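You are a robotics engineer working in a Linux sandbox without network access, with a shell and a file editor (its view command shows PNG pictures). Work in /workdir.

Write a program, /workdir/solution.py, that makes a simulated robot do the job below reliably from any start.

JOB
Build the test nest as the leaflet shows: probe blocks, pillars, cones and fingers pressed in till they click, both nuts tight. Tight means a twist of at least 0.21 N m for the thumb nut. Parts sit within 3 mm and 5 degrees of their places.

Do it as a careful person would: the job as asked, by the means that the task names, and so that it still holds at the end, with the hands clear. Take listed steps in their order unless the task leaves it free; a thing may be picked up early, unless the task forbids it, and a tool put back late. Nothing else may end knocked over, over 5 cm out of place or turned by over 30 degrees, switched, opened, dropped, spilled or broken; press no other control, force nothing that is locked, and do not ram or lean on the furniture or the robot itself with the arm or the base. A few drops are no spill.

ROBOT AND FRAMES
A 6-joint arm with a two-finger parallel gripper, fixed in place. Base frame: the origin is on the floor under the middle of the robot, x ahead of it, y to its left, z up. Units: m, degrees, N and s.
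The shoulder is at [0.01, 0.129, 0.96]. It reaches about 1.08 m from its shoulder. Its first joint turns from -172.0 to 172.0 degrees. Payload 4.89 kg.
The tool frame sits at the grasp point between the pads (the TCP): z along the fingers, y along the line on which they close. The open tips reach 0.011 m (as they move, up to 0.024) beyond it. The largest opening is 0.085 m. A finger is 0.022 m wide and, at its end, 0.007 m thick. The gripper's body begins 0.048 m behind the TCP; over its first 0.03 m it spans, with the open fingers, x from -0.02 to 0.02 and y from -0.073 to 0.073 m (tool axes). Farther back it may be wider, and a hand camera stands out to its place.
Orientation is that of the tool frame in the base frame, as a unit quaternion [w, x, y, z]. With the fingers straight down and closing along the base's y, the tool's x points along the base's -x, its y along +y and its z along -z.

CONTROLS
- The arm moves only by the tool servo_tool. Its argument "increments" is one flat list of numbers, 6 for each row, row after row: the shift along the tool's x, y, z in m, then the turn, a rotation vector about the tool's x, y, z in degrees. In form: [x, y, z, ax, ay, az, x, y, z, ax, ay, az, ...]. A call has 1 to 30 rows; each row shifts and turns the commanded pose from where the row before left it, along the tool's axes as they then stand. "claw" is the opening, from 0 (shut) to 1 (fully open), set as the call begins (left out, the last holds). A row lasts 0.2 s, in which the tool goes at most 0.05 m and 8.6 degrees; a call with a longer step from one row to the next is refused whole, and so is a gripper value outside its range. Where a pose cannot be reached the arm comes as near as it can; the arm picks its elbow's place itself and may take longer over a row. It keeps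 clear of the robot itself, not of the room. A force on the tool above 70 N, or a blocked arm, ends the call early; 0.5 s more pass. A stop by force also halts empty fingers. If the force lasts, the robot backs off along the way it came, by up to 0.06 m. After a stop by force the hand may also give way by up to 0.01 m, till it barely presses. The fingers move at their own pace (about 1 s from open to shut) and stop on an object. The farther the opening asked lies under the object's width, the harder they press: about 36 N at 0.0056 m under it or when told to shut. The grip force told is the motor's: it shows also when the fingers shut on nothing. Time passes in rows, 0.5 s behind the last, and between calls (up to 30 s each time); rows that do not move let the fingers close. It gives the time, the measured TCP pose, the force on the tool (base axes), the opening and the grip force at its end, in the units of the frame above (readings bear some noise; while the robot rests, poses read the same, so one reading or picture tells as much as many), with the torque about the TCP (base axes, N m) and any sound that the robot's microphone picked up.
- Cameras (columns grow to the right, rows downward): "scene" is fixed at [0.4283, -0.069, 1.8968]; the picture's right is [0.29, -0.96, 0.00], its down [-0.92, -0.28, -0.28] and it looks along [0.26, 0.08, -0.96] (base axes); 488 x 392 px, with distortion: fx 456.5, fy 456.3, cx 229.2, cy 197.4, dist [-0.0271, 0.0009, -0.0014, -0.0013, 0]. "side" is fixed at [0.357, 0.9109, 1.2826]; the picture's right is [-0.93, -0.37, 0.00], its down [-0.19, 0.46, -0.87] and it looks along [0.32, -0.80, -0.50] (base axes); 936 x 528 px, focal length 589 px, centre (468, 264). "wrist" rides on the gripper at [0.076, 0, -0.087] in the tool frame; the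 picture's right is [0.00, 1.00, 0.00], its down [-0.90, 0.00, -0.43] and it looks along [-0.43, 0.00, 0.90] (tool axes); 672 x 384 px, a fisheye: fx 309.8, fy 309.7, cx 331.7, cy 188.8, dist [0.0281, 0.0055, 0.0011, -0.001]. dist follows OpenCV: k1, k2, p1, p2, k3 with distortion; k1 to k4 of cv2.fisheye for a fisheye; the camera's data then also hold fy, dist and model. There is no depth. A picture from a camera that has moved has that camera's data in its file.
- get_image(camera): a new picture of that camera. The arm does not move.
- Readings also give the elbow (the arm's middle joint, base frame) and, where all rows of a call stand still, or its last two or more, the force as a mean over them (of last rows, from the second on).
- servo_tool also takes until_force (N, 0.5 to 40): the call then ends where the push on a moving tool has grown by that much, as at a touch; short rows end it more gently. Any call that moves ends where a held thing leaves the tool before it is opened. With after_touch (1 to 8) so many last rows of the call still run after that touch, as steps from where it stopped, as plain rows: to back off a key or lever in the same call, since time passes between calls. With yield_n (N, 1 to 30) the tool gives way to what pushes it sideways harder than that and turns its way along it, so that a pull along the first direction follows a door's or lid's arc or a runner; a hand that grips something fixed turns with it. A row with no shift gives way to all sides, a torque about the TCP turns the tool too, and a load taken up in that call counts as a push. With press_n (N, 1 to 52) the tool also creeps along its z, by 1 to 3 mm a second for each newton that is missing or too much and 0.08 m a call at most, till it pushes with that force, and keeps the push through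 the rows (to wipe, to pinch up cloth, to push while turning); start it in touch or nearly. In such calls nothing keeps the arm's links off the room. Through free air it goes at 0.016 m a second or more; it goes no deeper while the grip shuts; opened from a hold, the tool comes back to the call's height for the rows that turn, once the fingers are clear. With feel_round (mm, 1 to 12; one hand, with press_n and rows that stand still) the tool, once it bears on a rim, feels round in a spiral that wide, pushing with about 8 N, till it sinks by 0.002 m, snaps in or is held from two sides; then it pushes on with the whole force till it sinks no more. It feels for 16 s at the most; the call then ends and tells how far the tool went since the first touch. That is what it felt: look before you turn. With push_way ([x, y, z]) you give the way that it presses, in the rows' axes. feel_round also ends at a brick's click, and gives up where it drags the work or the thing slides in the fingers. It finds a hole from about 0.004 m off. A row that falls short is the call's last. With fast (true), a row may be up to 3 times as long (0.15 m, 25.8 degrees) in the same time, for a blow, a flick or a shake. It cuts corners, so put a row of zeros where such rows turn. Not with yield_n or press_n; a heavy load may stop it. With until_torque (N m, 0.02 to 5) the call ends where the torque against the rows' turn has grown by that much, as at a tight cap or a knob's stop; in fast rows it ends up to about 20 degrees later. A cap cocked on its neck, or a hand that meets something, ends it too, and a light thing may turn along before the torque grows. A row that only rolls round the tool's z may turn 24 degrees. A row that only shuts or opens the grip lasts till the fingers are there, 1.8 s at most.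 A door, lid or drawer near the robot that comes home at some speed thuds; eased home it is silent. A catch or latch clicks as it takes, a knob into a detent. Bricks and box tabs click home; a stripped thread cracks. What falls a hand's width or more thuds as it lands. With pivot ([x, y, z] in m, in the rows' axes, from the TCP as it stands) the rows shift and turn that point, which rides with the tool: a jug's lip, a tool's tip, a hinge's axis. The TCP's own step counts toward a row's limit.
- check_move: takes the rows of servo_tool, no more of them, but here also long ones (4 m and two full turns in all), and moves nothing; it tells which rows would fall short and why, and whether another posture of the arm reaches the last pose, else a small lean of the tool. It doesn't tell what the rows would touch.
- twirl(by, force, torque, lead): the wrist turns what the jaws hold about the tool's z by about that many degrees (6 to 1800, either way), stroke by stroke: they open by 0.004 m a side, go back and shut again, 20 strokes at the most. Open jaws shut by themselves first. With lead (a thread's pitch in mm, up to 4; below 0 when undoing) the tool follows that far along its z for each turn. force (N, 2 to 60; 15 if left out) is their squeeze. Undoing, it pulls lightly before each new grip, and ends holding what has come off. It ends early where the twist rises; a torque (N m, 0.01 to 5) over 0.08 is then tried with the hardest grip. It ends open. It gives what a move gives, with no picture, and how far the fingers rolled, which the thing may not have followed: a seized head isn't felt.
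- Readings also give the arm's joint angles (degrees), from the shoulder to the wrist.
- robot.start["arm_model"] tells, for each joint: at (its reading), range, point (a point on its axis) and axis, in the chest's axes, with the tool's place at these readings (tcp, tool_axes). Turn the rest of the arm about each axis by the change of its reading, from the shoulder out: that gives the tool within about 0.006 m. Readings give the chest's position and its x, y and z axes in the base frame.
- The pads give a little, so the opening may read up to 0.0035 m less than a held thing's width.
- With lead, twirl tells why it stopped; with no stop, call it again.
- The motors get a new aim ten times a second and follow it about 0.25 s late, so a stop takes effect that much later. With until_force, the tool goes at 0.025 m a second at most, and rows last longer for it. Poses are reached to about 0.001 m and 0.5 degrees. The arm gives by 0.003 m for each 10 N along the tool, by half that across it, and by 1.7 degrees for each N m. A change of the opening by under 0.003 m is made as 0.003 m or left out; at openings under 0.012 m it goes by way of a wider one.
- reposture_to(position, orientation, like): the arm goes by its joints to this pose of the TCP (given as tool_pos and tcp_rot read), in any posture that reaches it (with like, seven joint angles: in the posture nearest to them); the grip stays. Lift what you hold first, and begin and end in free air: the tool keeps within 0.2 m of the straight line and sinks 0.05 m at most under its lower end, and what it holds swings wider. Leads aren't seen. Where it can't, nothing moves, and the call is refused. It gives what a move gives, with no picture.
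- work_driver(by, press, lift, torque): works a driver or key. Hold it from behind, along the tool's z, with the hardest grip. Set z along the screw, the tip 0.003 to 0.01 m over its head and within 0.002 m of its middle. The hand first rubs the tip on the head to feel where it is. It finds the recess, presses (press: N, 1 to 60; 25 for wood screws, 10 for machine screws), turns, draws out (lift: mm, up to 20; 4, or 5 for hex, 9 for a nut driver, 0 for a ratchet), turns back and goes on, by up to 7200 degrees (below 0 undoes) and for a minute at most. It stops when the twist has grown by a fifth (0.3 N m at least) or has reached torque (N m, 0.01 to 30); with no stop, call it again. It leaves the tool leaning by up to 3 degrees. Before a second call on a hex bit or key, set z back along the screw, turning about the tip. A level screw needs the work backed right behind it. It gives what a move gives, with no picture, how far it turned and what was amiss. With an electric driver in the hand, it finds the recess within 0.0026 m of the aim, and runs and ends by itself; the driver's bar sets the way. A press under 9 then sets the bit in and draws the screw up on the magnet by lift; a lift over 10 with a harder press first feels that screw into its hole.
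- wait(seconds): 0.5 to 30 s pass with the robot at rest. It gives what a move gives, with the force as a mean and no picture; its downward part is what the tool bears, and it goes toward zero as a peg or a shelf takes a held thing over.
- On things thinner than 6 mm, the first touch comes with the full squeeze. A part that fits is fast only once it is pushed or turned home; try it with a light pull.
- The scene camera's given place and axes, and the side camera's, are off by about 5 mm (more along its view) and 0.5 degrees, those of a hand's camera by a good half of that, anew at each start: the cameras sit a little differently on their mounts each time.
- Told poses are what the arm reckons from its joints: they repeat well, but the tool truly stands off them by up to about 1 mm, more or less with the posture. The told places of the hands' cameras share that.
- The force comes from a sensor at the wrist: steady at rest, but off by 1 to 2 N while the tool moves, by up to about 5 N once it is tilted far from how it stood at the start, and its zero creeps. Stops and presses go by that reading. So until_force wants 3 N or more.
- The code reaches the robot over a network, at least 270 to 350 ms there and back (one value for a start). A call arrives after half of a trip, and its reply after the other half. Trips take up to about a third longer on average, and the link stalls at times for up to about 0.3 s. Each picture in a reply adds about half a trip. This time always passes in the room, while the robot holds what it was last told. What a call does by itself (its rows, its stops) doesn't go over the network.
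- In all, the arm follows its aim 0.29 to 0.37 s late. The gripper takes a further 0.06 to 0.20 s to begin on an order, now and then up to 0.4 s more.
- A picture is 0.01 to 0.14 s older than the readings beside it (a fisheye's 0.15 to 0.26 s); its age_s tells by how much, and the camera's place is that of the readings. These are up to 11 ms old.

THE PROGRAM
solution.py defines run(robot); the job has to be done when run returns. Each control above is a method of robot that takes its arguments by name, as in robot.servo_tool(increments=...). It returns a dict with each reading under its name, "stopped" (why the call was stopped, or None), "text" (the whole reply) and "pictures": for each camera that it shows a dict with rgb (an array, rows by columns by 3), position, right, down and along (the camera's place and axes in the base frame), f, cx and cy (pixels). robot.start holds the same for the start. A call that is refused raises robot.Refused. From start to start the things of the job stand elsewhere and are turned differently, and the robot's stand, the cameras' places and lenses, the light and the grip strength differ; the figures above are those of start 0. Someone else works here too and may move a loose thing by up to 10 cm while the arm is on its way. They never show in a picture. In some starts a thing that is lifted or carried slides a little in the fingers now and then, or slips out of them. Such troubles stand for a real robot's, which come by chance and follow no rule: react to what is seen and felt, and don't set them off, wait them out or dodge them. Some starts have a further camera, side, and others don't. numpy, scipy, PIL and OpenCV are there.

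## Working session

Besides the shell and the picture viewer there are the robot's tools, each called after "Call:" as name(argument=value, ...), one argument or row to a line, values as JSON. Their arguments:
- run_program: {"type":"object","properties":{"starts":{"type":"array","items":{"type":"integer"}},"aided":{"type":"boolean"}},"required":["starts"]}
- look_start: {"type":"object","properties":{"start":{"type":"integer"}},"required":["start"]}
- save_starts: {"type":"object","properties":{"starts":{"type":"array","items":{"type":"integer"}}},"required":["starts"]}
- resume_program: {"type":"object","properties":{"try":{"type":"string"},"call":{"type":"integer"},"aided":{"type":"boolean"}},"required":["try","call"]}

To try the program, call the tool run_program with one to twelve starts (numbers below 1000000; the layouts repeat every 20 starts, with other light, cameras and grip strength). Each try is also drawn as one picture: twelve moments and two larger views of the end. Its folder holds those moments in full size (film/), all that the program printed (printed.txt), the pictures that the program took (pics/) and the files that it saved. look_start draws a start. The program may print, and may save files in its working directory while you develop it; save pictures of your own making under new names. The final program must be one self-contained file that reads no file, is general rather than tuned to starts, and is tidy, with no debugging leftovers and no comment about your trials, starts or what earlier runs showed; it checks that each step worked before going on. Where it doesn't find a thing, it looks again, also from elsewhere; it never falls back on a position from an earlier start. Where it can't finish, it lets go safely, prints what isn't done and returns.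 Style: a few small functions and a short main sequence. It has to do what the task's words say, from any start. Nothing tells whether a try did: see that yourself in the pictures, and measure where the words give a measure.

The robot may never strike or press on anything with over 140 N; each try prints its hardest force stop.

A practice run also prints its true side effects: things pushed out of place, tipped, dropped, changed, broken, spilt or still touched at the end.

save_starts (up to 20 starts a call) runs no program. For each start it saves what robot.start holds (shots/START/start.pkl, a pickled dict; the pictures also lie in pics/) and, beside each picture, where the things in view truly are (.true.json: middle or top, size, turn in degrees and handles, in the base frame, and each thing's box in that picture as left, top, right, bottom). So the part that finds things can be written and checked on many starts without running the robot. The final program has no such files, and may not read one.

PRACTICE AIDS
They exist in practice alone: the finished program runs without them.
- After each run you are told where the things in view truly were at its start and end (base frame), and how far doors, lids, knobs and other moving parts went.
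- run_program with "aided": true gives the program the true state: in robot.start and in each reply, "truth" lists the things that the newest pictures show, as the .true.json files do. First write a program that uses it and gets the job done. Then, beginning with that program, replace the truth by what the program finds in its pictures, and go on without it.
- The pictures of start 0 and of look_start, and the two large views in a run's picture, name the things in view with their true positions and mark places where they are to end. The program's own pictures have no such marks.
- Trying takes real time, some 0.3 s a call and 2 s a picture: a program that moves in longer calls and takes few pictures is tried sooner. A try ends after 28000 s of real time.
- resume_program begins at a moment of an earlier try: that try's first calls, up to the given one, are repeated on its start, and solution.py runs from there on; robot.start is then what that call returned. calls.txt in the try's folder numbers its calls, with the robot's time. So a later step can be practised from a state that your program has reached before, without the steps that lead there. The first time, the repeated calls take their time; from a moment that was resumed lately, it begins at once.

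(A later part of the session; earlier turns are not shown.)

```bash
cd /workdir; wc -l src/*; cat src/a_geometry.py src/b_hand.py src/b_parts.py
```

```text
   87 src/a_geometry.py
   41 src/b_hand.py
  123 src/b_parts.py
  214 src/c_vision.py
  276 src/d_find.py
  114 src/e_reach.py
  126 src/f_grasp.py
   72 src/g_arm.py
  206 src/h_cell.py
  310 src/i_handle.py
   90 src/z_main.py
 1659 total
"""Build the test nest: find each part with the hand camera, fit it, and check that it sits.

Lengths are in mm, angles in degrees, poses are 4 x 4 matrices in the robot's base frame.
"""
from collections import Counter
from contextlib import suppress
from dataclasses import dataclass, field, replace
from functools import cache
from itertools import islice, product

import cv2
import numpy as np
from numpy.linalg import inv, norm
from scipy import ndimage
from scipy.spatial import ConvexHull
from scipy.spatial.transform import Rotation

X, Y, Z = np.eye(3)
TABLE = 740.0


# ------------------------------------------------------------------ geometry

def pose(rotation=np.eye(3), place=(0, 0, 0)):
    T = np.eye(4)
    T[:3, :3], T[:3, 3] = rotation, place
    return T


def shift(x=0, y=0, z=0):
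    return pose(place=(x, y, z))


def turn(axis, angle):
    return twist(np.r_[0, 0, 0, axis * angle])


def twist(v):
    """The pose of a shift v[:3] and a rotation vector v[3:]."""
    return pose(cv2.Rodrigues(np.radians(np.asarray(v[3:], float)))[0], v[:3])


def between(A, B):
    """The shift and rotation vector that lead from A to B, along A's axes."""
    D = inv(A) @ B
    return np.r_[D[:3, 3], Rotation.from_matrix(D[:3, :3]).as_rotvec(degrees=True)]


def placed(T, points):
    return np.asarray(points, float) @ T[:3, :3].T + T[:3, 3]


def unit(v):
    return v / (norm(v, axis=-1, keepdims=True) + 1e-12)


def angle(a, b):
    return np.degrees(np.arccos(np.clip(unit(a) @ unit(b), -1, 1)))


def aligned(T, own_axis, direction, about=(0, 0, 0)):
    """T turned the shortest way, about a point of its own, so that own_axis points in a direction."""
    now = T[:3, :3] @ own_axis
    R = turn(unit(np.cross(now, direction)), angle(now, direction))[:3, :3] @ T[:3, :3]
    return pose(R, placed(T, about) - R @ about)


def disc(r, z, x=0, y=0):
    a = np.linspace(0, 2 * np.pi, 20, endpoint=False)
    return np.c_[x + r * np.cos(a), y + r * np.sin(a), np.full(20, z)]


def rod(r, z0, z1, x=0, y=0):
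    return np.r_[disc(r, z0, x, y), disc(r, z1, x, y)]


def tile(length, width, z, x=0, y=0):
    return np.array([(1, 1, 0), (-1, 1, 0), (-1, -1, 0), (1, -1, 0)]) * (length / 2, width / 2, 0) + (x, y, z)


def box(length, width, z0, z1, x=0, y=0):
    return np.r_[tile(length, width, z0, x, y), tile(length, width, z1, x, y)]


def bevelled(corners, bevel):
    inward = np.sign(corners.mean(axis=0) - corners) * bevel
    return np.concatenate([corners + inward * (1 - axis) for axis in (X, Y, Z)])


# ------------------------------------------------------------------ the hand's shape

CAMERA = pose(np.array([[0, 1, 0], [-0.903, 0, -0.4297], [-0.4297, 0, 0.903]]).T, (76, 0, -87))


def tip(opening):
    """How far the finger tips reach beyond the TCP."""
    return np.sqrt(57.15 ** 2 - (opening / 2 - 6) ** 2) - 33.35


def finger_solids(opening):
    """Convex pieces of both fingers, in the tool frame."""
    inner, end = opening / 2, tip(opening)
    outer = 64 + 12 * opening / 85
    finger = [box(22, 6.5, end - 6, end, 0, inner + 3.25),
              box(22, 12, end - 38, end - 6, 0, inner + 6),
              np.r_[tile(36, 24, end - 41, 0, inner + 12), tile(36, outer - 12, -62, 0, outer / 2 + 6)]]
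    return finger + [solid * (1, -1, 1) for solid in finger]


def surface(solids, step):
    """Points all over some convex pieces, about that far apart."""
    points = []
    for solid in solids:
        for a, b, c in solid[ConvexHull(solid).simplices]:
            n = int(max(norm(a - b), norm(b - c), norm(c - a)) / step) + 1
            i, j = np.nonzero(np.tri(n + 1))
            points.append(a + np.outer(i / n, b - a) + np.outer(j / n, c - b))
    points = np.concatenate(points)
    return np.concatenate([points[np.unique((points / step).round(), axis=0, return_index=True)[1]], *solids])


@cache
def hand_points(opening):
    """Points on the finger pads, on the links that carry them, and on the rest of the hand."""
    fingers = finger_solids(opening)
    links = fingers[2::3] + [box(40, 128 + 24 * opening / 85, -80, -62), box(40, 60, -62, -48)]
    body = [rod(40, -200, -88), box(24, 44, -120, -83, -44), box(34, 30, -116, -80, 84), box(60, 24, -130, -105, 60)]
    return surface(fingers[:2] + fingers[3:5], 2), surface(links, 5), surface(body, 15)


# ------------------------------------------------------------------ the parts

@dataclass(eq=False)
class Stance:
    """A way to rest on a top at z = 0, and the marks that then show: (shade, convex shape), the plainest first."""
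    rest: np.ndarray
    marks: list


@dataclass(eq=False)
class Kind:
    """A kind of thing. Its origin lies on the face that it sits on in the nest, z points up."""
    name: str
    solids: list                               # convex pieces, the body first
    stances: list
    count: int = 1
    large: bool = False
    spots: list = field(default_factory=list)  # (shade, points) that tell which way round it lies
    hold: tuple = ()                           # a plate's: place of the finger tips, turn of the hand, width, drop
    pegs: tuple = ()                           # where along x it has pegs

    @property
    def top(self):
        return np.concatenate(self.solids)[:, 2].max()

    @property
    def peg_length(self):
        return -np.concatenate(self.solids)[:, 2].min()

    @property
    def middle(self):
        return (self.solids[0].min(axis=0) + self.solids[0].max(axis=0)) / 2


@dataclass(eq=False)
class Thing:
    kind: Kind
    marks: list
    pose: np.ndarray
    score: float = 1
    seated: bool = False

    @property
    def middle(self):
        return placed(self.pose, self.kind.middle)


def holes(radius, z, places):
    return [('hole', disc(radius, z, x, y)) for x, y in places]


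def on_side(radius):
    return shift(z=radius) @ turn(X, 90)


def large_kind(name, solids, height, marks, hold=()):
    return Kind(name, solids, [Stance(shift(z=height), marks)], large=True, hold=hold)


def block_kind(name, shade, length, width, pitch):
    body, probes = box(length, width, 0, 21), box(length - 6, width - 6, 21, 31)
    pegs = (-pitch / 2, pitch / 2)
    row = np.linspace(5 - length / 2, length / 2 - 5, 12)
    rests = on_side(width / 2), shift(), shift(z=length / 2) @ turn(Y, 90)
    return Kind(name + ' block', [body, probes] + [rod(2.3, -10, 0, x) for x in pegs],
                [Stance(rest, [(shade, bevelled(body, 0.9))]) for rest in rests], pegs=pegs,
                spots=[('olive', [(x, y, 26.5) for x in row]) for y in (4.5 - width / 2, width / 2 - 4.5)])


def pin_kind(name, shade, solids, radius, count):
    marks = [(shade, solid) for solid in solids]
    return Kind(name, solids, [Stance(on_side(radius), marks), Stance(shift(), marks)], count, pegs=(0,))


RODS = [(-97.6, 0), (97.6, 0)]
PILLAR_HOLES = [(-78, 58), (78, 58), (-78, -58), (78, -58)]
BLOCK_HOLES = [(-40, 28), (-40, 8), (26, 22), (42, 22), (-16, -28), (16, -28)]
CONE_HOLES = [(-40, 61.5), (-69, 30), (40, -61.5), (69, -30)]
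FINGER_HOLES = [(-35, 0), (35, 0)]
PILLAR_RACK, CONE_RACK = ([(x, y) for x in (-75, -25, 25, 75)] for y in (-40, -100))
BLOCK_RACK = [(-75, 20), (-75, 40), (-21, 30), (11, 30), (62, 30), (78, 30)]
FINGER_RACK = [(-28, 105.5), (28, 105.5)]
KNOBS = [rod(9, 8, 30, 92, 50), rod(9, 8, 30, -92, -50)]
WINDOWS = [tile(43.5, 15, 8, 0, -28), tile(17.5, 29.5, 8, -40, 18), tile(29, 21, 8, 34, 22)]
HOLDER_SHAPE = [box(220, 260, -15, 0), box(100, 30, 0, 52, 0, 105.5)]
LEAN = turn(X, 60)

BASE = large_kind('base', [box(230, 160, -21, 0)] + [rod(4, 0, 98, *p) for p in RODS], 21,
                  [('dark', box(230, 160, -21, 0))] + holes(2.85, 0, PILLAR_HOLES) + holes(2.35, 0, BLOCK_HOLES))
HOLDER = large_kind('holder', HOLDER_SHAPE, 15, [('dark', solid) for solid in HOLDER_SHAPE]
                    + holes(3.8, 0, PILLAR_RACK) + holes(3.3, 0, CONE_RACK + BLOCK_RACK) + holes(3.8, 52, FINGER_RACK))
LEAFLET = large_kind('leaflet', [placed(LEAN, box(426, 302, -4, 2, 0, 150)), box(426, 400, 0, 6, 0, 200)], 2,
                     [('dark', placed(LEAN, tile(91, 63, 0, 151.5, 46))),
                      ('white', placed(LEAN, tile(420, 297, 0, 0, 148.5)))])
CARRIER = large_kind('carrier plate', [box(220, 146, 0, 8)] + KNOBS, 16,
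                     [('gold', tile(220, 146, 8))] + holes(4.2, 8, RODS) + holes(2.35, 8, CONE_HOLES)
                     + [('hole', knob) for knob in KNOBS] + [('pale', window) for window in WINDOWS],
                     ((0, -54.25, 1.5), 0, 37, 4.5))
BOARD = large_kind('board', [box(125, 110, 0, 1.6), box(26, 18, 0, 17, -11.3, 30), box(27, 20, 0, 15, -2.4, 11),
                             box(22, 15, 0, 13, 31, 41), box(112, 98, 0, 9)], 16,
                   [('green', np.r_[tile(125, 90, 1.6), tile(105, 110, 1.6)]), ('lime', box(22, 15, 2, 11, 31, 41)),
                    ('gold', box(9, 18, 2, 13, -11.3, 10.5)), ('gold', box(9, 18, 2, 13, 6.5, 12)),
                    ('white', box(10, 25, 2, 8, -50.5, -19))], ((-2.4, 8, 4.6), 90, 26.5, 0))
BAR_TOP = [('olive', tile(226, 30, 12))] + holes(4.2, 12, RODS) + holes(2.9, 12, FINGER_HOLES)
BAR_EDGE = [('olive', box(226, 30, 0, 12))] + BAR_TOP[1:] + [(s, c * (1, -1, 0)) for s, c in BAR_TOP[1:]]
BAR = Kind('press bar', [box(226, 30, 0, 12)],
           [Stance(shift(z=16), BAR_TOP), Stance(shift(), BAR_TOP), Stance(on_side(15), BAR_EDGE)], large=True)
RED = block_kind('red', 'red', 32, 20, 20)
BLUE = block_kind('blue', 'blue', 46, 18, 32)
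YELLOW = block_kind('yellow', 'gold', 32, 24, 16)
PILLAR = pin_kind('pillar', 'gold', [rod(7, 0, 25), np.r_[rod(2.75, -7, 0), disc(1.2, -9.4)]], 7, 4)
CONE = pin_kind('cone', 'white', [np.r_[rod(6, 0, 10), disc(2, 20)], np.r_[rod(2.4, -4.5, 0), disc(1, -6.6)]], 6, 4)
SLEEVE = Kind('sleeve', [rod(10, 0, 40)], [Stance(shift(), [('hole', disc(4.3, 40)), ('white', disc(10, 40))]),
                                           Stance(on_side(10), [('white', rod(10, 0, 40))])], 2)
NUT = Kind('thumb nut', [rod(15, 0, 12)], [Stance(shift(), [('orange', rod(15, 0, 12)), ('hole', disc(4.2, 12))])], 2)
FINGER_SHAPE = [rod(7.5, 0, 13), np.r_[rod(2.8, -42, 0), disc(1, -49.5)]]
FINGER = Kind('finger', FINGER_SHAPE, [Stance(shift(), [('white', FINGER_SHAPE[0])]),
                                       Stance(shift(z=7.4) @ turn(X, 82.5), [('white', solid) for solid in FINGER_SHAPE])], 2, pegs=(0,))
FIXTURES = (HOLDER, BASE, LEAFLET)
LARGE_KINDS = FIXTURES + (CARRIER, BOARD, BAR)
SMALL_KINDS = (RED, BLUE, NUT, YELLOW, PILLAR, FINGER, SLEEVE, CONE)
```

```bash
cd /workdir; cat src/c_vision.py src/d_find.py
```

```text
# ------------------------------------------------------------------ pictures

SHADES = {  # weights of red, green and blue that make a colour stand out
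    'red': (1.2, -2, .8), 'blue': (-1.5, 0, 1.5), 'gold': (.7, .7, -1.4), 'orange': (1, 0, -1),
    'olive': (0, 2, -2), 'green': (-1.5, 3, -1.5), 'lime': (-1, 1, 0), 'pale': (-.5, -.5, 1),
    'white': (.3, .5, 1.2), 'dark': (-.33, -.33, -.33), 'hole': (-.33, -.33, -.33)}


@dataclass
class Lens:
    """What is learnt about the hand camera: the error of its mount and its colour cast."""
    mount: np.ndarray = field(default_factory=lambda: np.eye(4))
    tint: np.ndarray = field(default_factory=lambda: np.ones(3))
    calibrated: bool = False


class View:
    """A picture of the hand camera, with the fingers masked out."""

    def __init__(self, picture, lens, opening):
        self.rgb, self.lens, self.shades = picture['rgb'], lens, {}
        axes = np.array([picture['right'], picture['down'], picture['along']]).T
        self.told = pose(Rotation.from_matrix(axes).as_matrix(), 1000 * np.array(picture['position']))
        self.focal = np.array([picture['f'], picture['fy']])
        self.middle = np.array([picture['cx'], picture['cy']])
        self.bend = np.r_[picture['dist'][::-1], 1]
        self.free = np.zeros(self.rgb.shape[:2], np.uint8)
        self.free[4:-4, 4:-4] = norm(np.mgrid[4:self.rgb.shape[0] - 4, 4:self.rgb.shape[1] - 4].T - self.middle[::-1], axis=2).T < 350
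        self.hide(finger_solids(opening), self.told @ inv(CAMERA))

    def hide(self, solids, T):
        """Mask out what some solids at a pose cover."""
        for solid in solids:
            hull = cv2.convexHull(self.pixels(placed(T, solid)).round().astype(np.int32))
            cv2.fillConvexPoly(self.free, hull, 0)
            cv2.polylines(self.free, [hull], True, 0, 4 if self.lens.calibrated else 30)

    @property
    def pose(self):
        return self.told @ self.lens.mount

    def pixels(self, points):
        q = placed(inv(self.pose), points)
        r = np.hypot(q[..., 0], q[..., 1]) + 1e-9
        a = np.arctan2(r, q[..., 2])
        return q[..., :2] * (a * np.polyval(self.bend, a * a) / r)[..., None] * self.focal + self.middle

    def shows(self, uv):
        return sample(self.free, uv) > 0

    def shade(self, name):
        """How strongly each pixel has a colour, or for 'light' how bright its surroundings are."""
        if name not in self.shades:
            rgb = self.rgb / np.float32(self.lens.tint)
            if name == 'light':
                self.shades[name] = cv2.GaussianBlur(rgb.max(axis=2), (0, 0), 2.5) + 15
            else:
                self.shades[name] = cv2.GaussianBlur(rgb @ np.float32(SHADES[name]), (0, 0), 0.7)
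        return self.shades[name]


def sample(image, uv):
    """The image's values at an array of places, 0 outside it."""
    flat = np.float32(uv).reshape(-1, 2)
    grid = np.resize(flat, (len(flat) // 512 + 1, 512, 2))
    values = cv2.remap(image, grid, None, cv2.INTER_LINEAR)
    return values.reshape(-1, *image.shape[2:])[:len(flat)].reshape(*uv.shape[:-1], *image.shape[2:])


# ------------------------------------------------------------------ fitting outlines

def rim(corners):
    """The silhouette of a convex shape given in camera axes: its corners in order, or None if unseen."""
    if corners[:, 2].min() < 10:
        return None
    if is_flat(corners):
        facing = unit(np.cross(corners[1] - corners[0], corners[2] - corners[1])) @ unit(corners.mean(axis=0))
        if facing > -0.2:
            return None
    return corners[cv2.convexHull(np.float32(corners[:, :2] / corners[:, 2:]), returnPoints=False).ravel()]


def is_flat(corners):
    return abs((corners - corners[0]) @ unit(np.cross(corners[1] - corners[0], corners[2] - corners[1]))).max() < 1e-3


def covered(loop, points):
    a, p = loop[:, :2] / loop[:, 2:], points[:, :2] / points[:, 2:]
    side, to = unit(np.roll(a, -1, axis=0) - a), p[:, None] - a
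    return (side[:, 0] * to[..., 1] - side[:, 1] * to[..., 0] > -0.003).all(axis=1)


def outline(marks, T, view, ground=None):
    """Points along the visible outlines of a thing at pose T: {shade: (points, pixels, outward normals)}."""
    to_camera = inv(view.pose) @ T
    loops = [(shade, rim(placed(to_camera, corners)), is_flat(corners)) for shade, corners in marks]
    loops = [entry for entry in loops if entry[1] is not None]
    found = {}
    for shade, loop, _ in loops:
        closed = np.r_[loop, loop[:1]]
        run = np.r_[0, np.cumsum(norm(np.diff(closed[:, :2] / closed[:, 2:], axis=0), axis=1))]
        count = int(np.clip(run[-1] * view.focal[0] / 2, 12, 70))
        at = (np.arange(count) + 0.5) * run[-1] / count
        edge = np.searchsorted(run, at) - 1
        along = closed[edge + 1] - closed[edge]
        points = closed[edge] + along * ((at - run[edge]) / (run[edge + 1] - run[edge]))[:, None]
        keep = np.ones(count, bool)
        for other_shade, other, flat in loops:
            if other is not loop and other_shade == shade and not flat:
                keep &= ~covered(other, points)
        found.setdefault(shade, []).append(np.stack([points, points + 0.1 * unit(along)])[:, keep])
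    for shade, pairs in found.items():
        points, ahead = placed(view.pose, np.concatenate(pairs, axis=1))
        uv = view.pixels(points)
        normal = unit(view.pixels(ahead) - uv)[:, ::-1] * (1, -1)
        keep = view.shows(uv)
        if ground is not None:
            keep &= ground.in_sight(points, view.pose[:3, 3])
        found[shade] = points[keep], uv[keep], normal[keep]
    return {shade: entry for shade, entry in found.items() if len(entry[0])}


def edge_strength(view, shade, uv, normal):
    """From 0 to 1, how clearly the shade falls off along the normals at these pixels."""
    image, across = view.shade(shade), normal[..., ::-1] * (1, -1)
    fall = sample(image, uv - normal) - sample(image, uv + normal)
    skew = abs(sample(image, uv - across) - sample(image, uv + across))
    contrast = np.maximum(fall - skew, 0) / (sample(view.shade('light'), uv) + 1)
    return contrast ** 2 / (contrast ** 2 + 0.07 ** 2)


def edge_offsets(view, shade, uv, normal, reach):
    """How far along each normal the picture has its edge, and how clear that edge is."""
    steps = np.arange(-reach - 1, reach + 1.1, 0.5)
    profile = sample(view.shade(shade), uv[:, None] + steps[:, None] * normal[:, None])
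    fall, steps = profile[:, :-2] - profile[:, 2:], steps[1:-1]
    peak = (fall[:, 1:-1] >= fall[:, :-2]) & (fall[:, 1:-1] > fall[:, 2:])
    best = 1 + np.argmax(peak * fall[:, 1:-1] / (1 + (steps[1:-1] / reach) ** 2), axis=1)
    rows = np.arange(len(uv))
    left, top, right = (fall[rows, best + k] for k in (-1, 0, 1))
    offset = steps[best] + np.clip(0.25 * (right - left) / (2 * top - left - right + 1e-6), -0.25, 0.25)
    return offset, peak[rows, best - 1] * edge_strength(view, shade, uv + offset[:, None] * normal, normal)


def leverage(frame, points, pull):
    """How pixels respond when the points shift and turn along the axes of a frame."""
    R = frame[:3, :3]
    return np.c_[pull @ R, np.radians(np.cross(points - frame[:3, 3], pull) @ R)]


def fit(marks, T, views, slack, reach=4, ground=None, frame=None, mount_slack=None):
    """Refine a pose so that the marks' outlines lie on the pictures' edges.

    slack tells how far it may shift and turn along the axes of frame (the room's, if none is given).
    With mount_slack the camera's mount is refined along with it.
    """
    frame = pose(place=T[:3, 3]) if frame is None else frame
    prior = np.r_[slack, np.zeros(6) if mount_slack is None else mount_slack]
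    stiffness, state = np.diag(1 / (prior ** 2 + 1e-10)), np.zeros(12)
    start, lens = inv(frame) @ T, views[0].lens
    mount = lens.mount
    for span in np.maximum(reach * np.array([1, 1, 0.7, 0.5, 0.3, 0.2]), 1.5):
        rows = []
        for view in views:
            for shade, (points, uv, normal) in outline(marks, T, view, ground).items():
                pull = np.stack([((view.pixels(points + 0.1 * d) - uv) * normal).sum(axis=1) for d in (X, Y, Z)], 1) * 10
                rows.append(np.c_[leverage(frame @ twist(state[:6]), points, pull), -leverage(view.pose, points, pull),
                                  np.transpose(edge_offsets(view, shade, uv, normal, span))])
        if not rows:
            break
        rows = np.concatenate(rows)
        J, offset, clarity, step = rows[:, :12], rows[:, 12], rows[:, 13], np.zeros(12)
        for scale in (span, span / 2, span / 3, span / 3):
            weighted = J.T * (0.6 * clarity / (1 + ((offset - J @ step) / scale) ** 2) ** 2)
            step = np.linalg.solve(weighted @ J + stiffness, weighted @ offset - stiffness @ state)
        state += step
        T = frame @ twist(state[:6]) @ start
        if mount_slack is not None:
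            lens.mount = mount @ twist(state[6:])
    return T


def agreement(marks, T, views, ground=None):
    """From 0 to 1, how much of the marks' outlines the pictures bear out."""
    strengths = [edge_strength(view, shade, uv, normal) for view in views
                 for shade, (_, uv, normal) in outline(marks, T, view, ground).items()]
    return sum(s.sum() for s in strengths) / (sum(map(len, strengths)) + 5)


def slide(marks, T, views, shifts):
    """The shift of a pose that the pictures bear out best: (agreement, pose)."""
    total, count = np.zeros(len(shifts)), 5
    middle = placed(T, marks[0][1].mean(axis=0))
    for view in views:
        moves = view.pixels(middle + shifts) - view.pixels(middle)
        for shade, (_, uv, normal) in outline(marks, T, view).items():
            total += edge_strength(view, shade, uv[::2] + moves[:, None], normal[::2]).sum(axis=1)
            count += len(uv[::2])
    return total.max() / count, shift(*shifts[total.argmax()]) @ T


def tinge(kind, T, views):
    """From 0 to 1, how well a kind's telling spots have their shade, in the worst view that shows them."""
    shares = []
    for view in views if kind.spots else []:
        to_camera = inv(view.pose) @ T
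        body = rim(placed(to_camera, kind.solids[0]))
        shown = [(shade, view.pixels(placed(T, points))) for shade, points in kind.spots
                 if body is not None and covered(body, placed(to_camera, points)).mean() < 0.5]
        shares.append(max((np.clip(sample(view.shade(shade), uv) / (sample(view.shade('light'), uv) + 1), 0, 0.5).mean() * 2
                           for shade, uv in shown), default=np.nan))
    return np.nanmean(shares) if np.isfinite(shares).any() else 0.2 * bool(kind.spots)


# ------------------------------------------------------------------ what stands on the table

class Ground:
    """The height of the table and of the things on it, on a grid of 1 mm."""
    CORNER, SIZE = np.array([200, -800]), np.array([1050, 1650])

    def __init__(self, things, clutter=()):
        height = np.full(self.SIZE, TABLE, np.float32)
        for x, y in self.cells(np.reshape(clutter, (-1, 3))):
            height[x - 2:x + 3, y - 2:y + 3] = TABLE + 16
        self.heights = {0: height}
        self.holes = [placed(thing.pose, shape.mean(axis=0)) for thing in things
                      for shade, shape in thing.marks if shade == 'hole']
        for thing in things:
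            for solid in thing.kind.solids:
                self.add(placed(thing.pose, solid))

    def cells(self, points):
        return np.clip((points[..., :2] - self.CORNER).round().astype(int), 0, self.SIZE - 1)

    def add(self, corners):
        cells = self.cells(corners)
        low, high = cells.min(axis=0), cells.max(axis=0) + 1
        inside = np.zeros(high - low, np.uint8)
        cv2.fillConvexPoly(inside, cv2.convexHull(np.int32(cells - low)[:, ::-1].copy()), 1)
        x, y = np.nonzero(inside) + low[:, None]
        top = np.full(len(x), corners[:, 2].max())
        for a, b, c, d in ConvexHull(corners).equations:
            if c > 0.4:
                top = np.minimum(top, -(a * (x + self.CORNER[0]) + b * (y + self.CORNER[1]) + d) / c)
        self.heights[0][x, y] = np.maximum(self.heights[0][x, y], top)

    def at(self, points, spread=0):
        """The greatest height within spread of each point."""
        if spread not in self.heights:
            kernel = cv2.getStructuringElement(cv2.MORPH_ELLIPSE, (2 * spread + 1,) * 2)
            self.heights[spread] = cv2.dilate(self.heights[0], kernel)
        cells = self.cells(points)
        return self.heights[spread][cells[..., 0], cells[..., 1]]

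    def clearance(self, points, spread):
        return (points[:, 2] - self.at(points, spread)).min()

    def takes(self, thing, within):
        """Whether there is a hole under each of a thing's pegs."""
        return all(any(norm((placed(thing.pose, X * x) - hole)[:2]) < within for hole in self.holes)
                   for x in thing.kind.pegs)

    def in_sight(self, points, eye):
        rays = points[:, None] + np.arange(6, 100, 4)[:, None] * unit(eye - points)[:, None]
        return (rays[..., 2] > self.at(rays) - 1).all(axis=1)


# ------------------------------------------------------------------ finding things in pictures

def mosaic(views, ground, lift, step):
    """A map of what lies that high over the ground, the table's colour as 1, and its cells' places.

    Each cell comes from the view that sees it most nearly from above.
    """
    xs, ys = np.arange(340, 1120, step), np.arange(-720, 760, step)
    places = np.stack(np.broadcast_arrays(xs[:, None], ys, 0), axis=-1).astype(np.float32)
    places[..., 2] = ground.at(places) + lift
    image, slant = np.ones(places.shape, np.float32), np.full(places.shape[:2], 1.0)
    for view in views:
        x, y, height = view.pose[:3, 3] - (0, 0, TABLE)
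        here = np.hypot(xs[:, None] - x, ys - y) / height
        cells = here < slant
        uv = view.pixels(places[cells])
        cells[cells.copy()] = shown = view.shows(uv)
        white = np.percentile(view.rgb[40:230, 100:570].mean(axis=2), 70) * view.lens.tint
        image[cells], slant[cells] = sample(view.rgb, uv[shown]) / white, here[cells]
    return image, places


def patches(image, shade, shapes, step):
    """Where a mosaic shows the outline of these shapes in that shade, the clearest first: (cell, yaw)."""
    values = cv2.GaussianBlur(image @ np.float32(SHADES[shade]), (0, 0), 1)
    slopes = np.gradient(values) / (cv2.GaussianBlur(image.max(axis=2), (0, 0), 2) + 0.1)
    slopes /= np.hypot(*slopes) + (0.04 if shade in ('white', 'dark') else 0.1)
    radius = norm(np.concatenate(shapes)[:, :2], axis=1).max()
    reach = int(radius / step) + 3
    best, best_yaw = np.zeros(values.shape), np.zeros(values.shape)
    for yaw in np.arange(0, 360 if len(shapes) > 1 else 180, np.clip(350 / radius, 3, 30)):
        footprint = np.zeros((8 * (2 * reach + 1),) * 2, np.float32)
        for shape in shapes:
            corners = 8 * (placed(turn(Z, yaw), shape)[:, 1::-1] / step + reach + 0.5)
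            cv2.fillConvexPoly(footprint, cv2.convexHull(np.int32(corners)), 1)
        edges = np.gradient(cv2.resize(footprint, None, fx=1 / 8, fy=1 / 8, interpolation=cv2.INTER_AREA))
        response = sum(cv2.filter2D(slope, -1, edge) for slope, edge in zip(slopes, edges)) / np.hypot(*edges).sum()
        best_yaw[response > best] = yaw
        best = np.maximum(best, response)
    peaks = np.argwhere((best == ndimage.maximum_filter(best, int(min(1.4 * radius, 30) / step))) & (best > 0.15))
    return [(cell, best_yaw[cell]) for cell in sorted(map(tuple, peaks), key=lambda cell: -best[cell])]


def nearest_views(views, point, number):
    seeing = [view for view in views if view.shows(view.pixels(point + tile(20, 20, 0))).all()]
    return sorted(seeing, key=lambda view: norm(view.pose[:3, 3] - point))[:number]


def guesses(kind, stance, place, yaws=None):
    """Things at rest with their plainest mark over a place on a top, turned in each of these ways."""
    x, y, _ = placed(stance.rest, stance.marks[0][1]).mean(axis=0)
    if yaws is None:
        yaws = [0] if is_round(kind) and stance.rest[2, 2] > 0.9 else range(0, 360, 15)
    return [Thing(kind, stance.marks, shift(*place) @ turn(Z, yaw) @ shift(-x, -y) @ stance.rest) for yaw in yaws]


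def is_round(kind):
    return len(kind.solids[0]) > 8


def is_upright(thing):
    return thing.pose[2, 2] > 0.9


def merit(thing, views, weight=0.3):
    return thing.score + weight * tinge(thing.kind, thing.pose, views)


def doubt(thing, ground):
    """What it takes off a block's score that its pegs would stick into something."""
    if ground is None or not thing.kind.spots or is_upright(thing) and ground.takes(thing, 4):
        return 0
    return 0.1 * (ground.clearance(placed(thing.pose, [(x, 0, -8) for x in thing.kind.pegs]), 0) < -1)


def shifts_within(reach, step, heights=(0,)):
    line = np.arange(-reach, reach + 0.1, step)
    return np.array(list(product(line, line, heights)))


def refined(thing, views, ground):
    """A thing whose pose is roughly right, fitted to the pictures."""
    kind, T = thing.kind, thing.pose
    slack = (10, 10, 0, 0, 0, 5) if kind in FIXTURES else (5, 5, 5, 10, 10, 10) if len(views) > 1 else (5, 5, 1, 1, 1, 10)
    if kind.large:
        T = fit(thing.marks[:1], T, views, slack, 10, ground, pose(place=thing.middle))
        T = slide(thing.marks, T, views, shifts_within(9, 1.5))[1]
    T = fit(thing.marks, T, views, slack, 4, ground, pose(place=placed(T, kind.middle)))
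    return replace(thing, pose=T, score=agreement(thing.marks, T, views, ground) * (angle(thing.pose[2, :3], T[2, :3]) < 45))


def match(things, views, reach, ground=None):
    """The one of several rough guesses that, once refined, fits the pictures best."""
    large, stances = things[0].kind.large, {}
    shifts = shifts_within(reach, 2) if large else shifts_within(reach, 1.5, (0, 7, 14))
    for thing in things:
        thing.score, thing.pose = slide(thing.marks[:1] if large else thing.marks, thing.pose, views, shifts)
        stances.setdefault(tuple(thing.pose[2, :3].round(2)), []).append(thing)
    best = [thing for alike in stances.values()
            for thing in sorted(alike, key=lambda thing: -merit(thing, views))[:max(2, 4 // len(stances))]]
    return max((refined(thing, views, ground) for thing in best),
               key=lambda thing: merit(thing, views, 0.15) - doubt(thing, ground))


def settled(thing, views, ground):
    """The thing laid flat on the top under it, if the pictures allow that."""
    kind, up = thing.kind, thing.pose[2, :3]
    flat = np.eye(3)[abs(up).argmax()] * np.sign(up[abs(up).argmax()])
    if is_round(kind) and not flat[2]:
        flat = unit(up * (1, 1, 0))
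    T = aligned(thing.pose, flat, Z, kind.middle)
    gap = placed(T, kind.solids[0])[:, 2].min() - ground.at(thing.middle)
    rests = -9 < gap < 3
    T = fit(thing.marks, raised(T, -gap * rests), views, (2, 2, 0.6 if rests else 2, 0, 0, 5), 3, ground, pose(place=thing.middle))
    laid = replace(thing, pose=T, score=agreement(thing.marks, T, views, ground))
    allowed = 0 if kind.large else 0.08 if rests or flat[2] else 0.02
    return laid if laid.score - doubt(laid, ground) > thing.score - allowed and angle(up, flat) < 12 else thing


def likely_poses(thing, ground):
    """The ways in which a thing may lie about where it was last seen."""
    kind, rough = thing.kind, [replace(thing)]
    if kind is BAR:
        level = shift(*thing.middle) @ turn(Z, np.degrees(np.arctan2(*thing.pose[1::-1, 0])))
        rough += [Thing(BAR, BAR_EDGE if roll else BAR_TOP, level @ turn(X, roll) @ shift(*-BAR.middle), seated=thing.seated)
                  for roll in (0, -25, 25)]
    elif not kind.large:
        place = np.r_[thing.middle[:2], ground.at(thing.middle)]
        stances = kind.stances + [replace(kind.stances[0], rest=shift(z=6) @ turn(X, 20) @ kind.stances[0].rest)] * bool(kind.spots)
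        rough += [guess for stance in stances for guess in guesses(kind, stance, place)]
    return [guess for guess in rough if not (kind is CONE and is_upright(guess) and not ground.takes(guess, 12))] or rough


def identify(thing, views, ground, reach):
    """The thing that close pictures show about where one was seen before, whichever way it lies.

    One that stands with no holes for its pegs is taken to stand on its head.
    """
    found = settled(match(likely_poses(thing, ground), views, reach, ground), views, ground)
    found.score *= is_olive(found, views) if found.kind is BAR else is_possible(found, ground)
    if is_upright(found) and not ground.takes(found, 4):
        found.pose = found.pose @ shift(*found.kind.middle) @ turn(X, 180) @ shift(*-found.kind.middle)
    return found


def is_olive(bar, views):
    """Whether the pictures show the press bar's own colour along most of its length."""
    line, votes = bar.middle + np.arange(-105, 106, 5)[:, None] * bar.pose[:3, 0], []
    for view in views:
        uv = view.pixels(line)
        red, green, blue = (sample(view.rgb, uv) / view.lens.tint)[view.shows(uv)].T
        votes += list((green > 1.02 * red) & (green > 1.08 * blue))
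    return sum(votes) > 0.4 * len(votes)


def is_possible(thing, ground):
    """Whether a thing can be where it seems to be: not sunk into a top, in mid-air, or balanced on its peg."""
    if thing.kind is CONE and is_upright(thing) and not ground.takes(thing, 6):
        return False
    return thing.kind.large or (thing.middle[2] - ground.at(thing.middle) > 2
                                and ground.clearance(placed(thing.pose, thing.kind.solids[0]), 0) < 19)


def covers(thing, point, margin=0):
    """Whether a point lies over or under the box around a thing."""
    corners = placed(thing.pose, np.concatenate(thing.kind.solids))
    return cv2.pointPolygonTest(cv2.convexHull(np.float32(corners[:, :2])), np.float32(point[:2]).tolist(), True) > -margin


def is_same_place(thing, other):
    return not other.kind.large and norm(thing.middle - other.middle) < 10


def plausibility(thing, known, ground):
    """From 0 to 1: a small thing is hardly a known one again, or the edge of a large one."""
    under = [other.kind for other in known if not thing.kind.large and covers(other, thing.middle, 3)]
    if not is_possible(thing, ground) or FINGER in under:
        return 0
    return 0.7 if {BASE, CARRIER, BAR} & set(under) else 1


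def templates(kind):
    """How a kind shows in a mosaic: (stance, shapes, that mosaic's lift and step)."""
    if kind is LEAFLET:
        yield from ((kind.stances[0], [tile(91, depth, 0)], (40, 3)) for depth in (35, 55, 22))
        return
    for stance in kind.stances:
        shade, first = stance.marks[0][0], placed(stance.rest, stance.marks[0][1])
        shapes = [placed(stance.rest, shape) - first.mean(axis=0) for s, shape in stance.marks if s == shade]
        lift = min(first[:, 2].mean() // 4 * 4 + 2, 40)
        yield (stance, shapes[:1], (24, 3)) if kind.large else (stance, shapes, (lift, 1.5))


def search(kind, views, known, ground, mosaics):
    """All that looks like a kind in pictures of the whole table and is not a known thing, the likeliest first."""
    others = [thing for thing in known if kind.large or thing.kind not in (BASE, HOLDER, CARRIER, BAR)]
    view_count, heights = (3, (0,)) if views[0].lens.calibrated else (1, (0, 4, -4, 8, -8, 12, -12))
    found = []
    for stance, shapes, setting in templates(kind):
        if setting not in mosaics:
            mosaics[setting] = mosaic(views, ground, *setting)
        image, places = mosaics[setting]
        neutral = cv2.blur(np.float32(np.ptp(image, axis=2) < 0.15), (int(240 / setting[1]),) * 2)
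        peaks = (peak for peak in patches(image, stance.marks[0][0], shapes, setting[1])
                 if neutral[peak[0]] > 0.45 - 0.25 * (kind is CARRIER) and not any(covers(thing, places[peak[0]]) for thing in others))
        for cell, yaw in islice(peaks, 20 if kind.large else 8 + 3 * kind.count):
            near = nearest_views(views, places[cell], view_count)
            if not near:
                continue
            yaws = range(-120, -59, 6) if kind is LEAFLET else (yaw, yaw + 180) if kind.large else None
            fits = (match(guesses(kind, stance, places[cell] + Z * (height - setting[0]), yaws), near, 16 if kind.large else 6)
                    for height in heights)
            thing = max(fits, key=lambda thing: thing.score)
            if kind is BAR:
                thing = identify(thing, near, ground, 8)
            thing.score = merit(thing, near) * plausibility(thing, known, ground)
            found.append(thing)
            if sum(thing.score > 0.7 for thing in found) >= kind.count:
                break
    found.sort(key=lambda thing: -thing.score)
    return [thing for i, thing in enumerate(found) if not any(covers(better, thing.middle) for better in found[:i])]
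```

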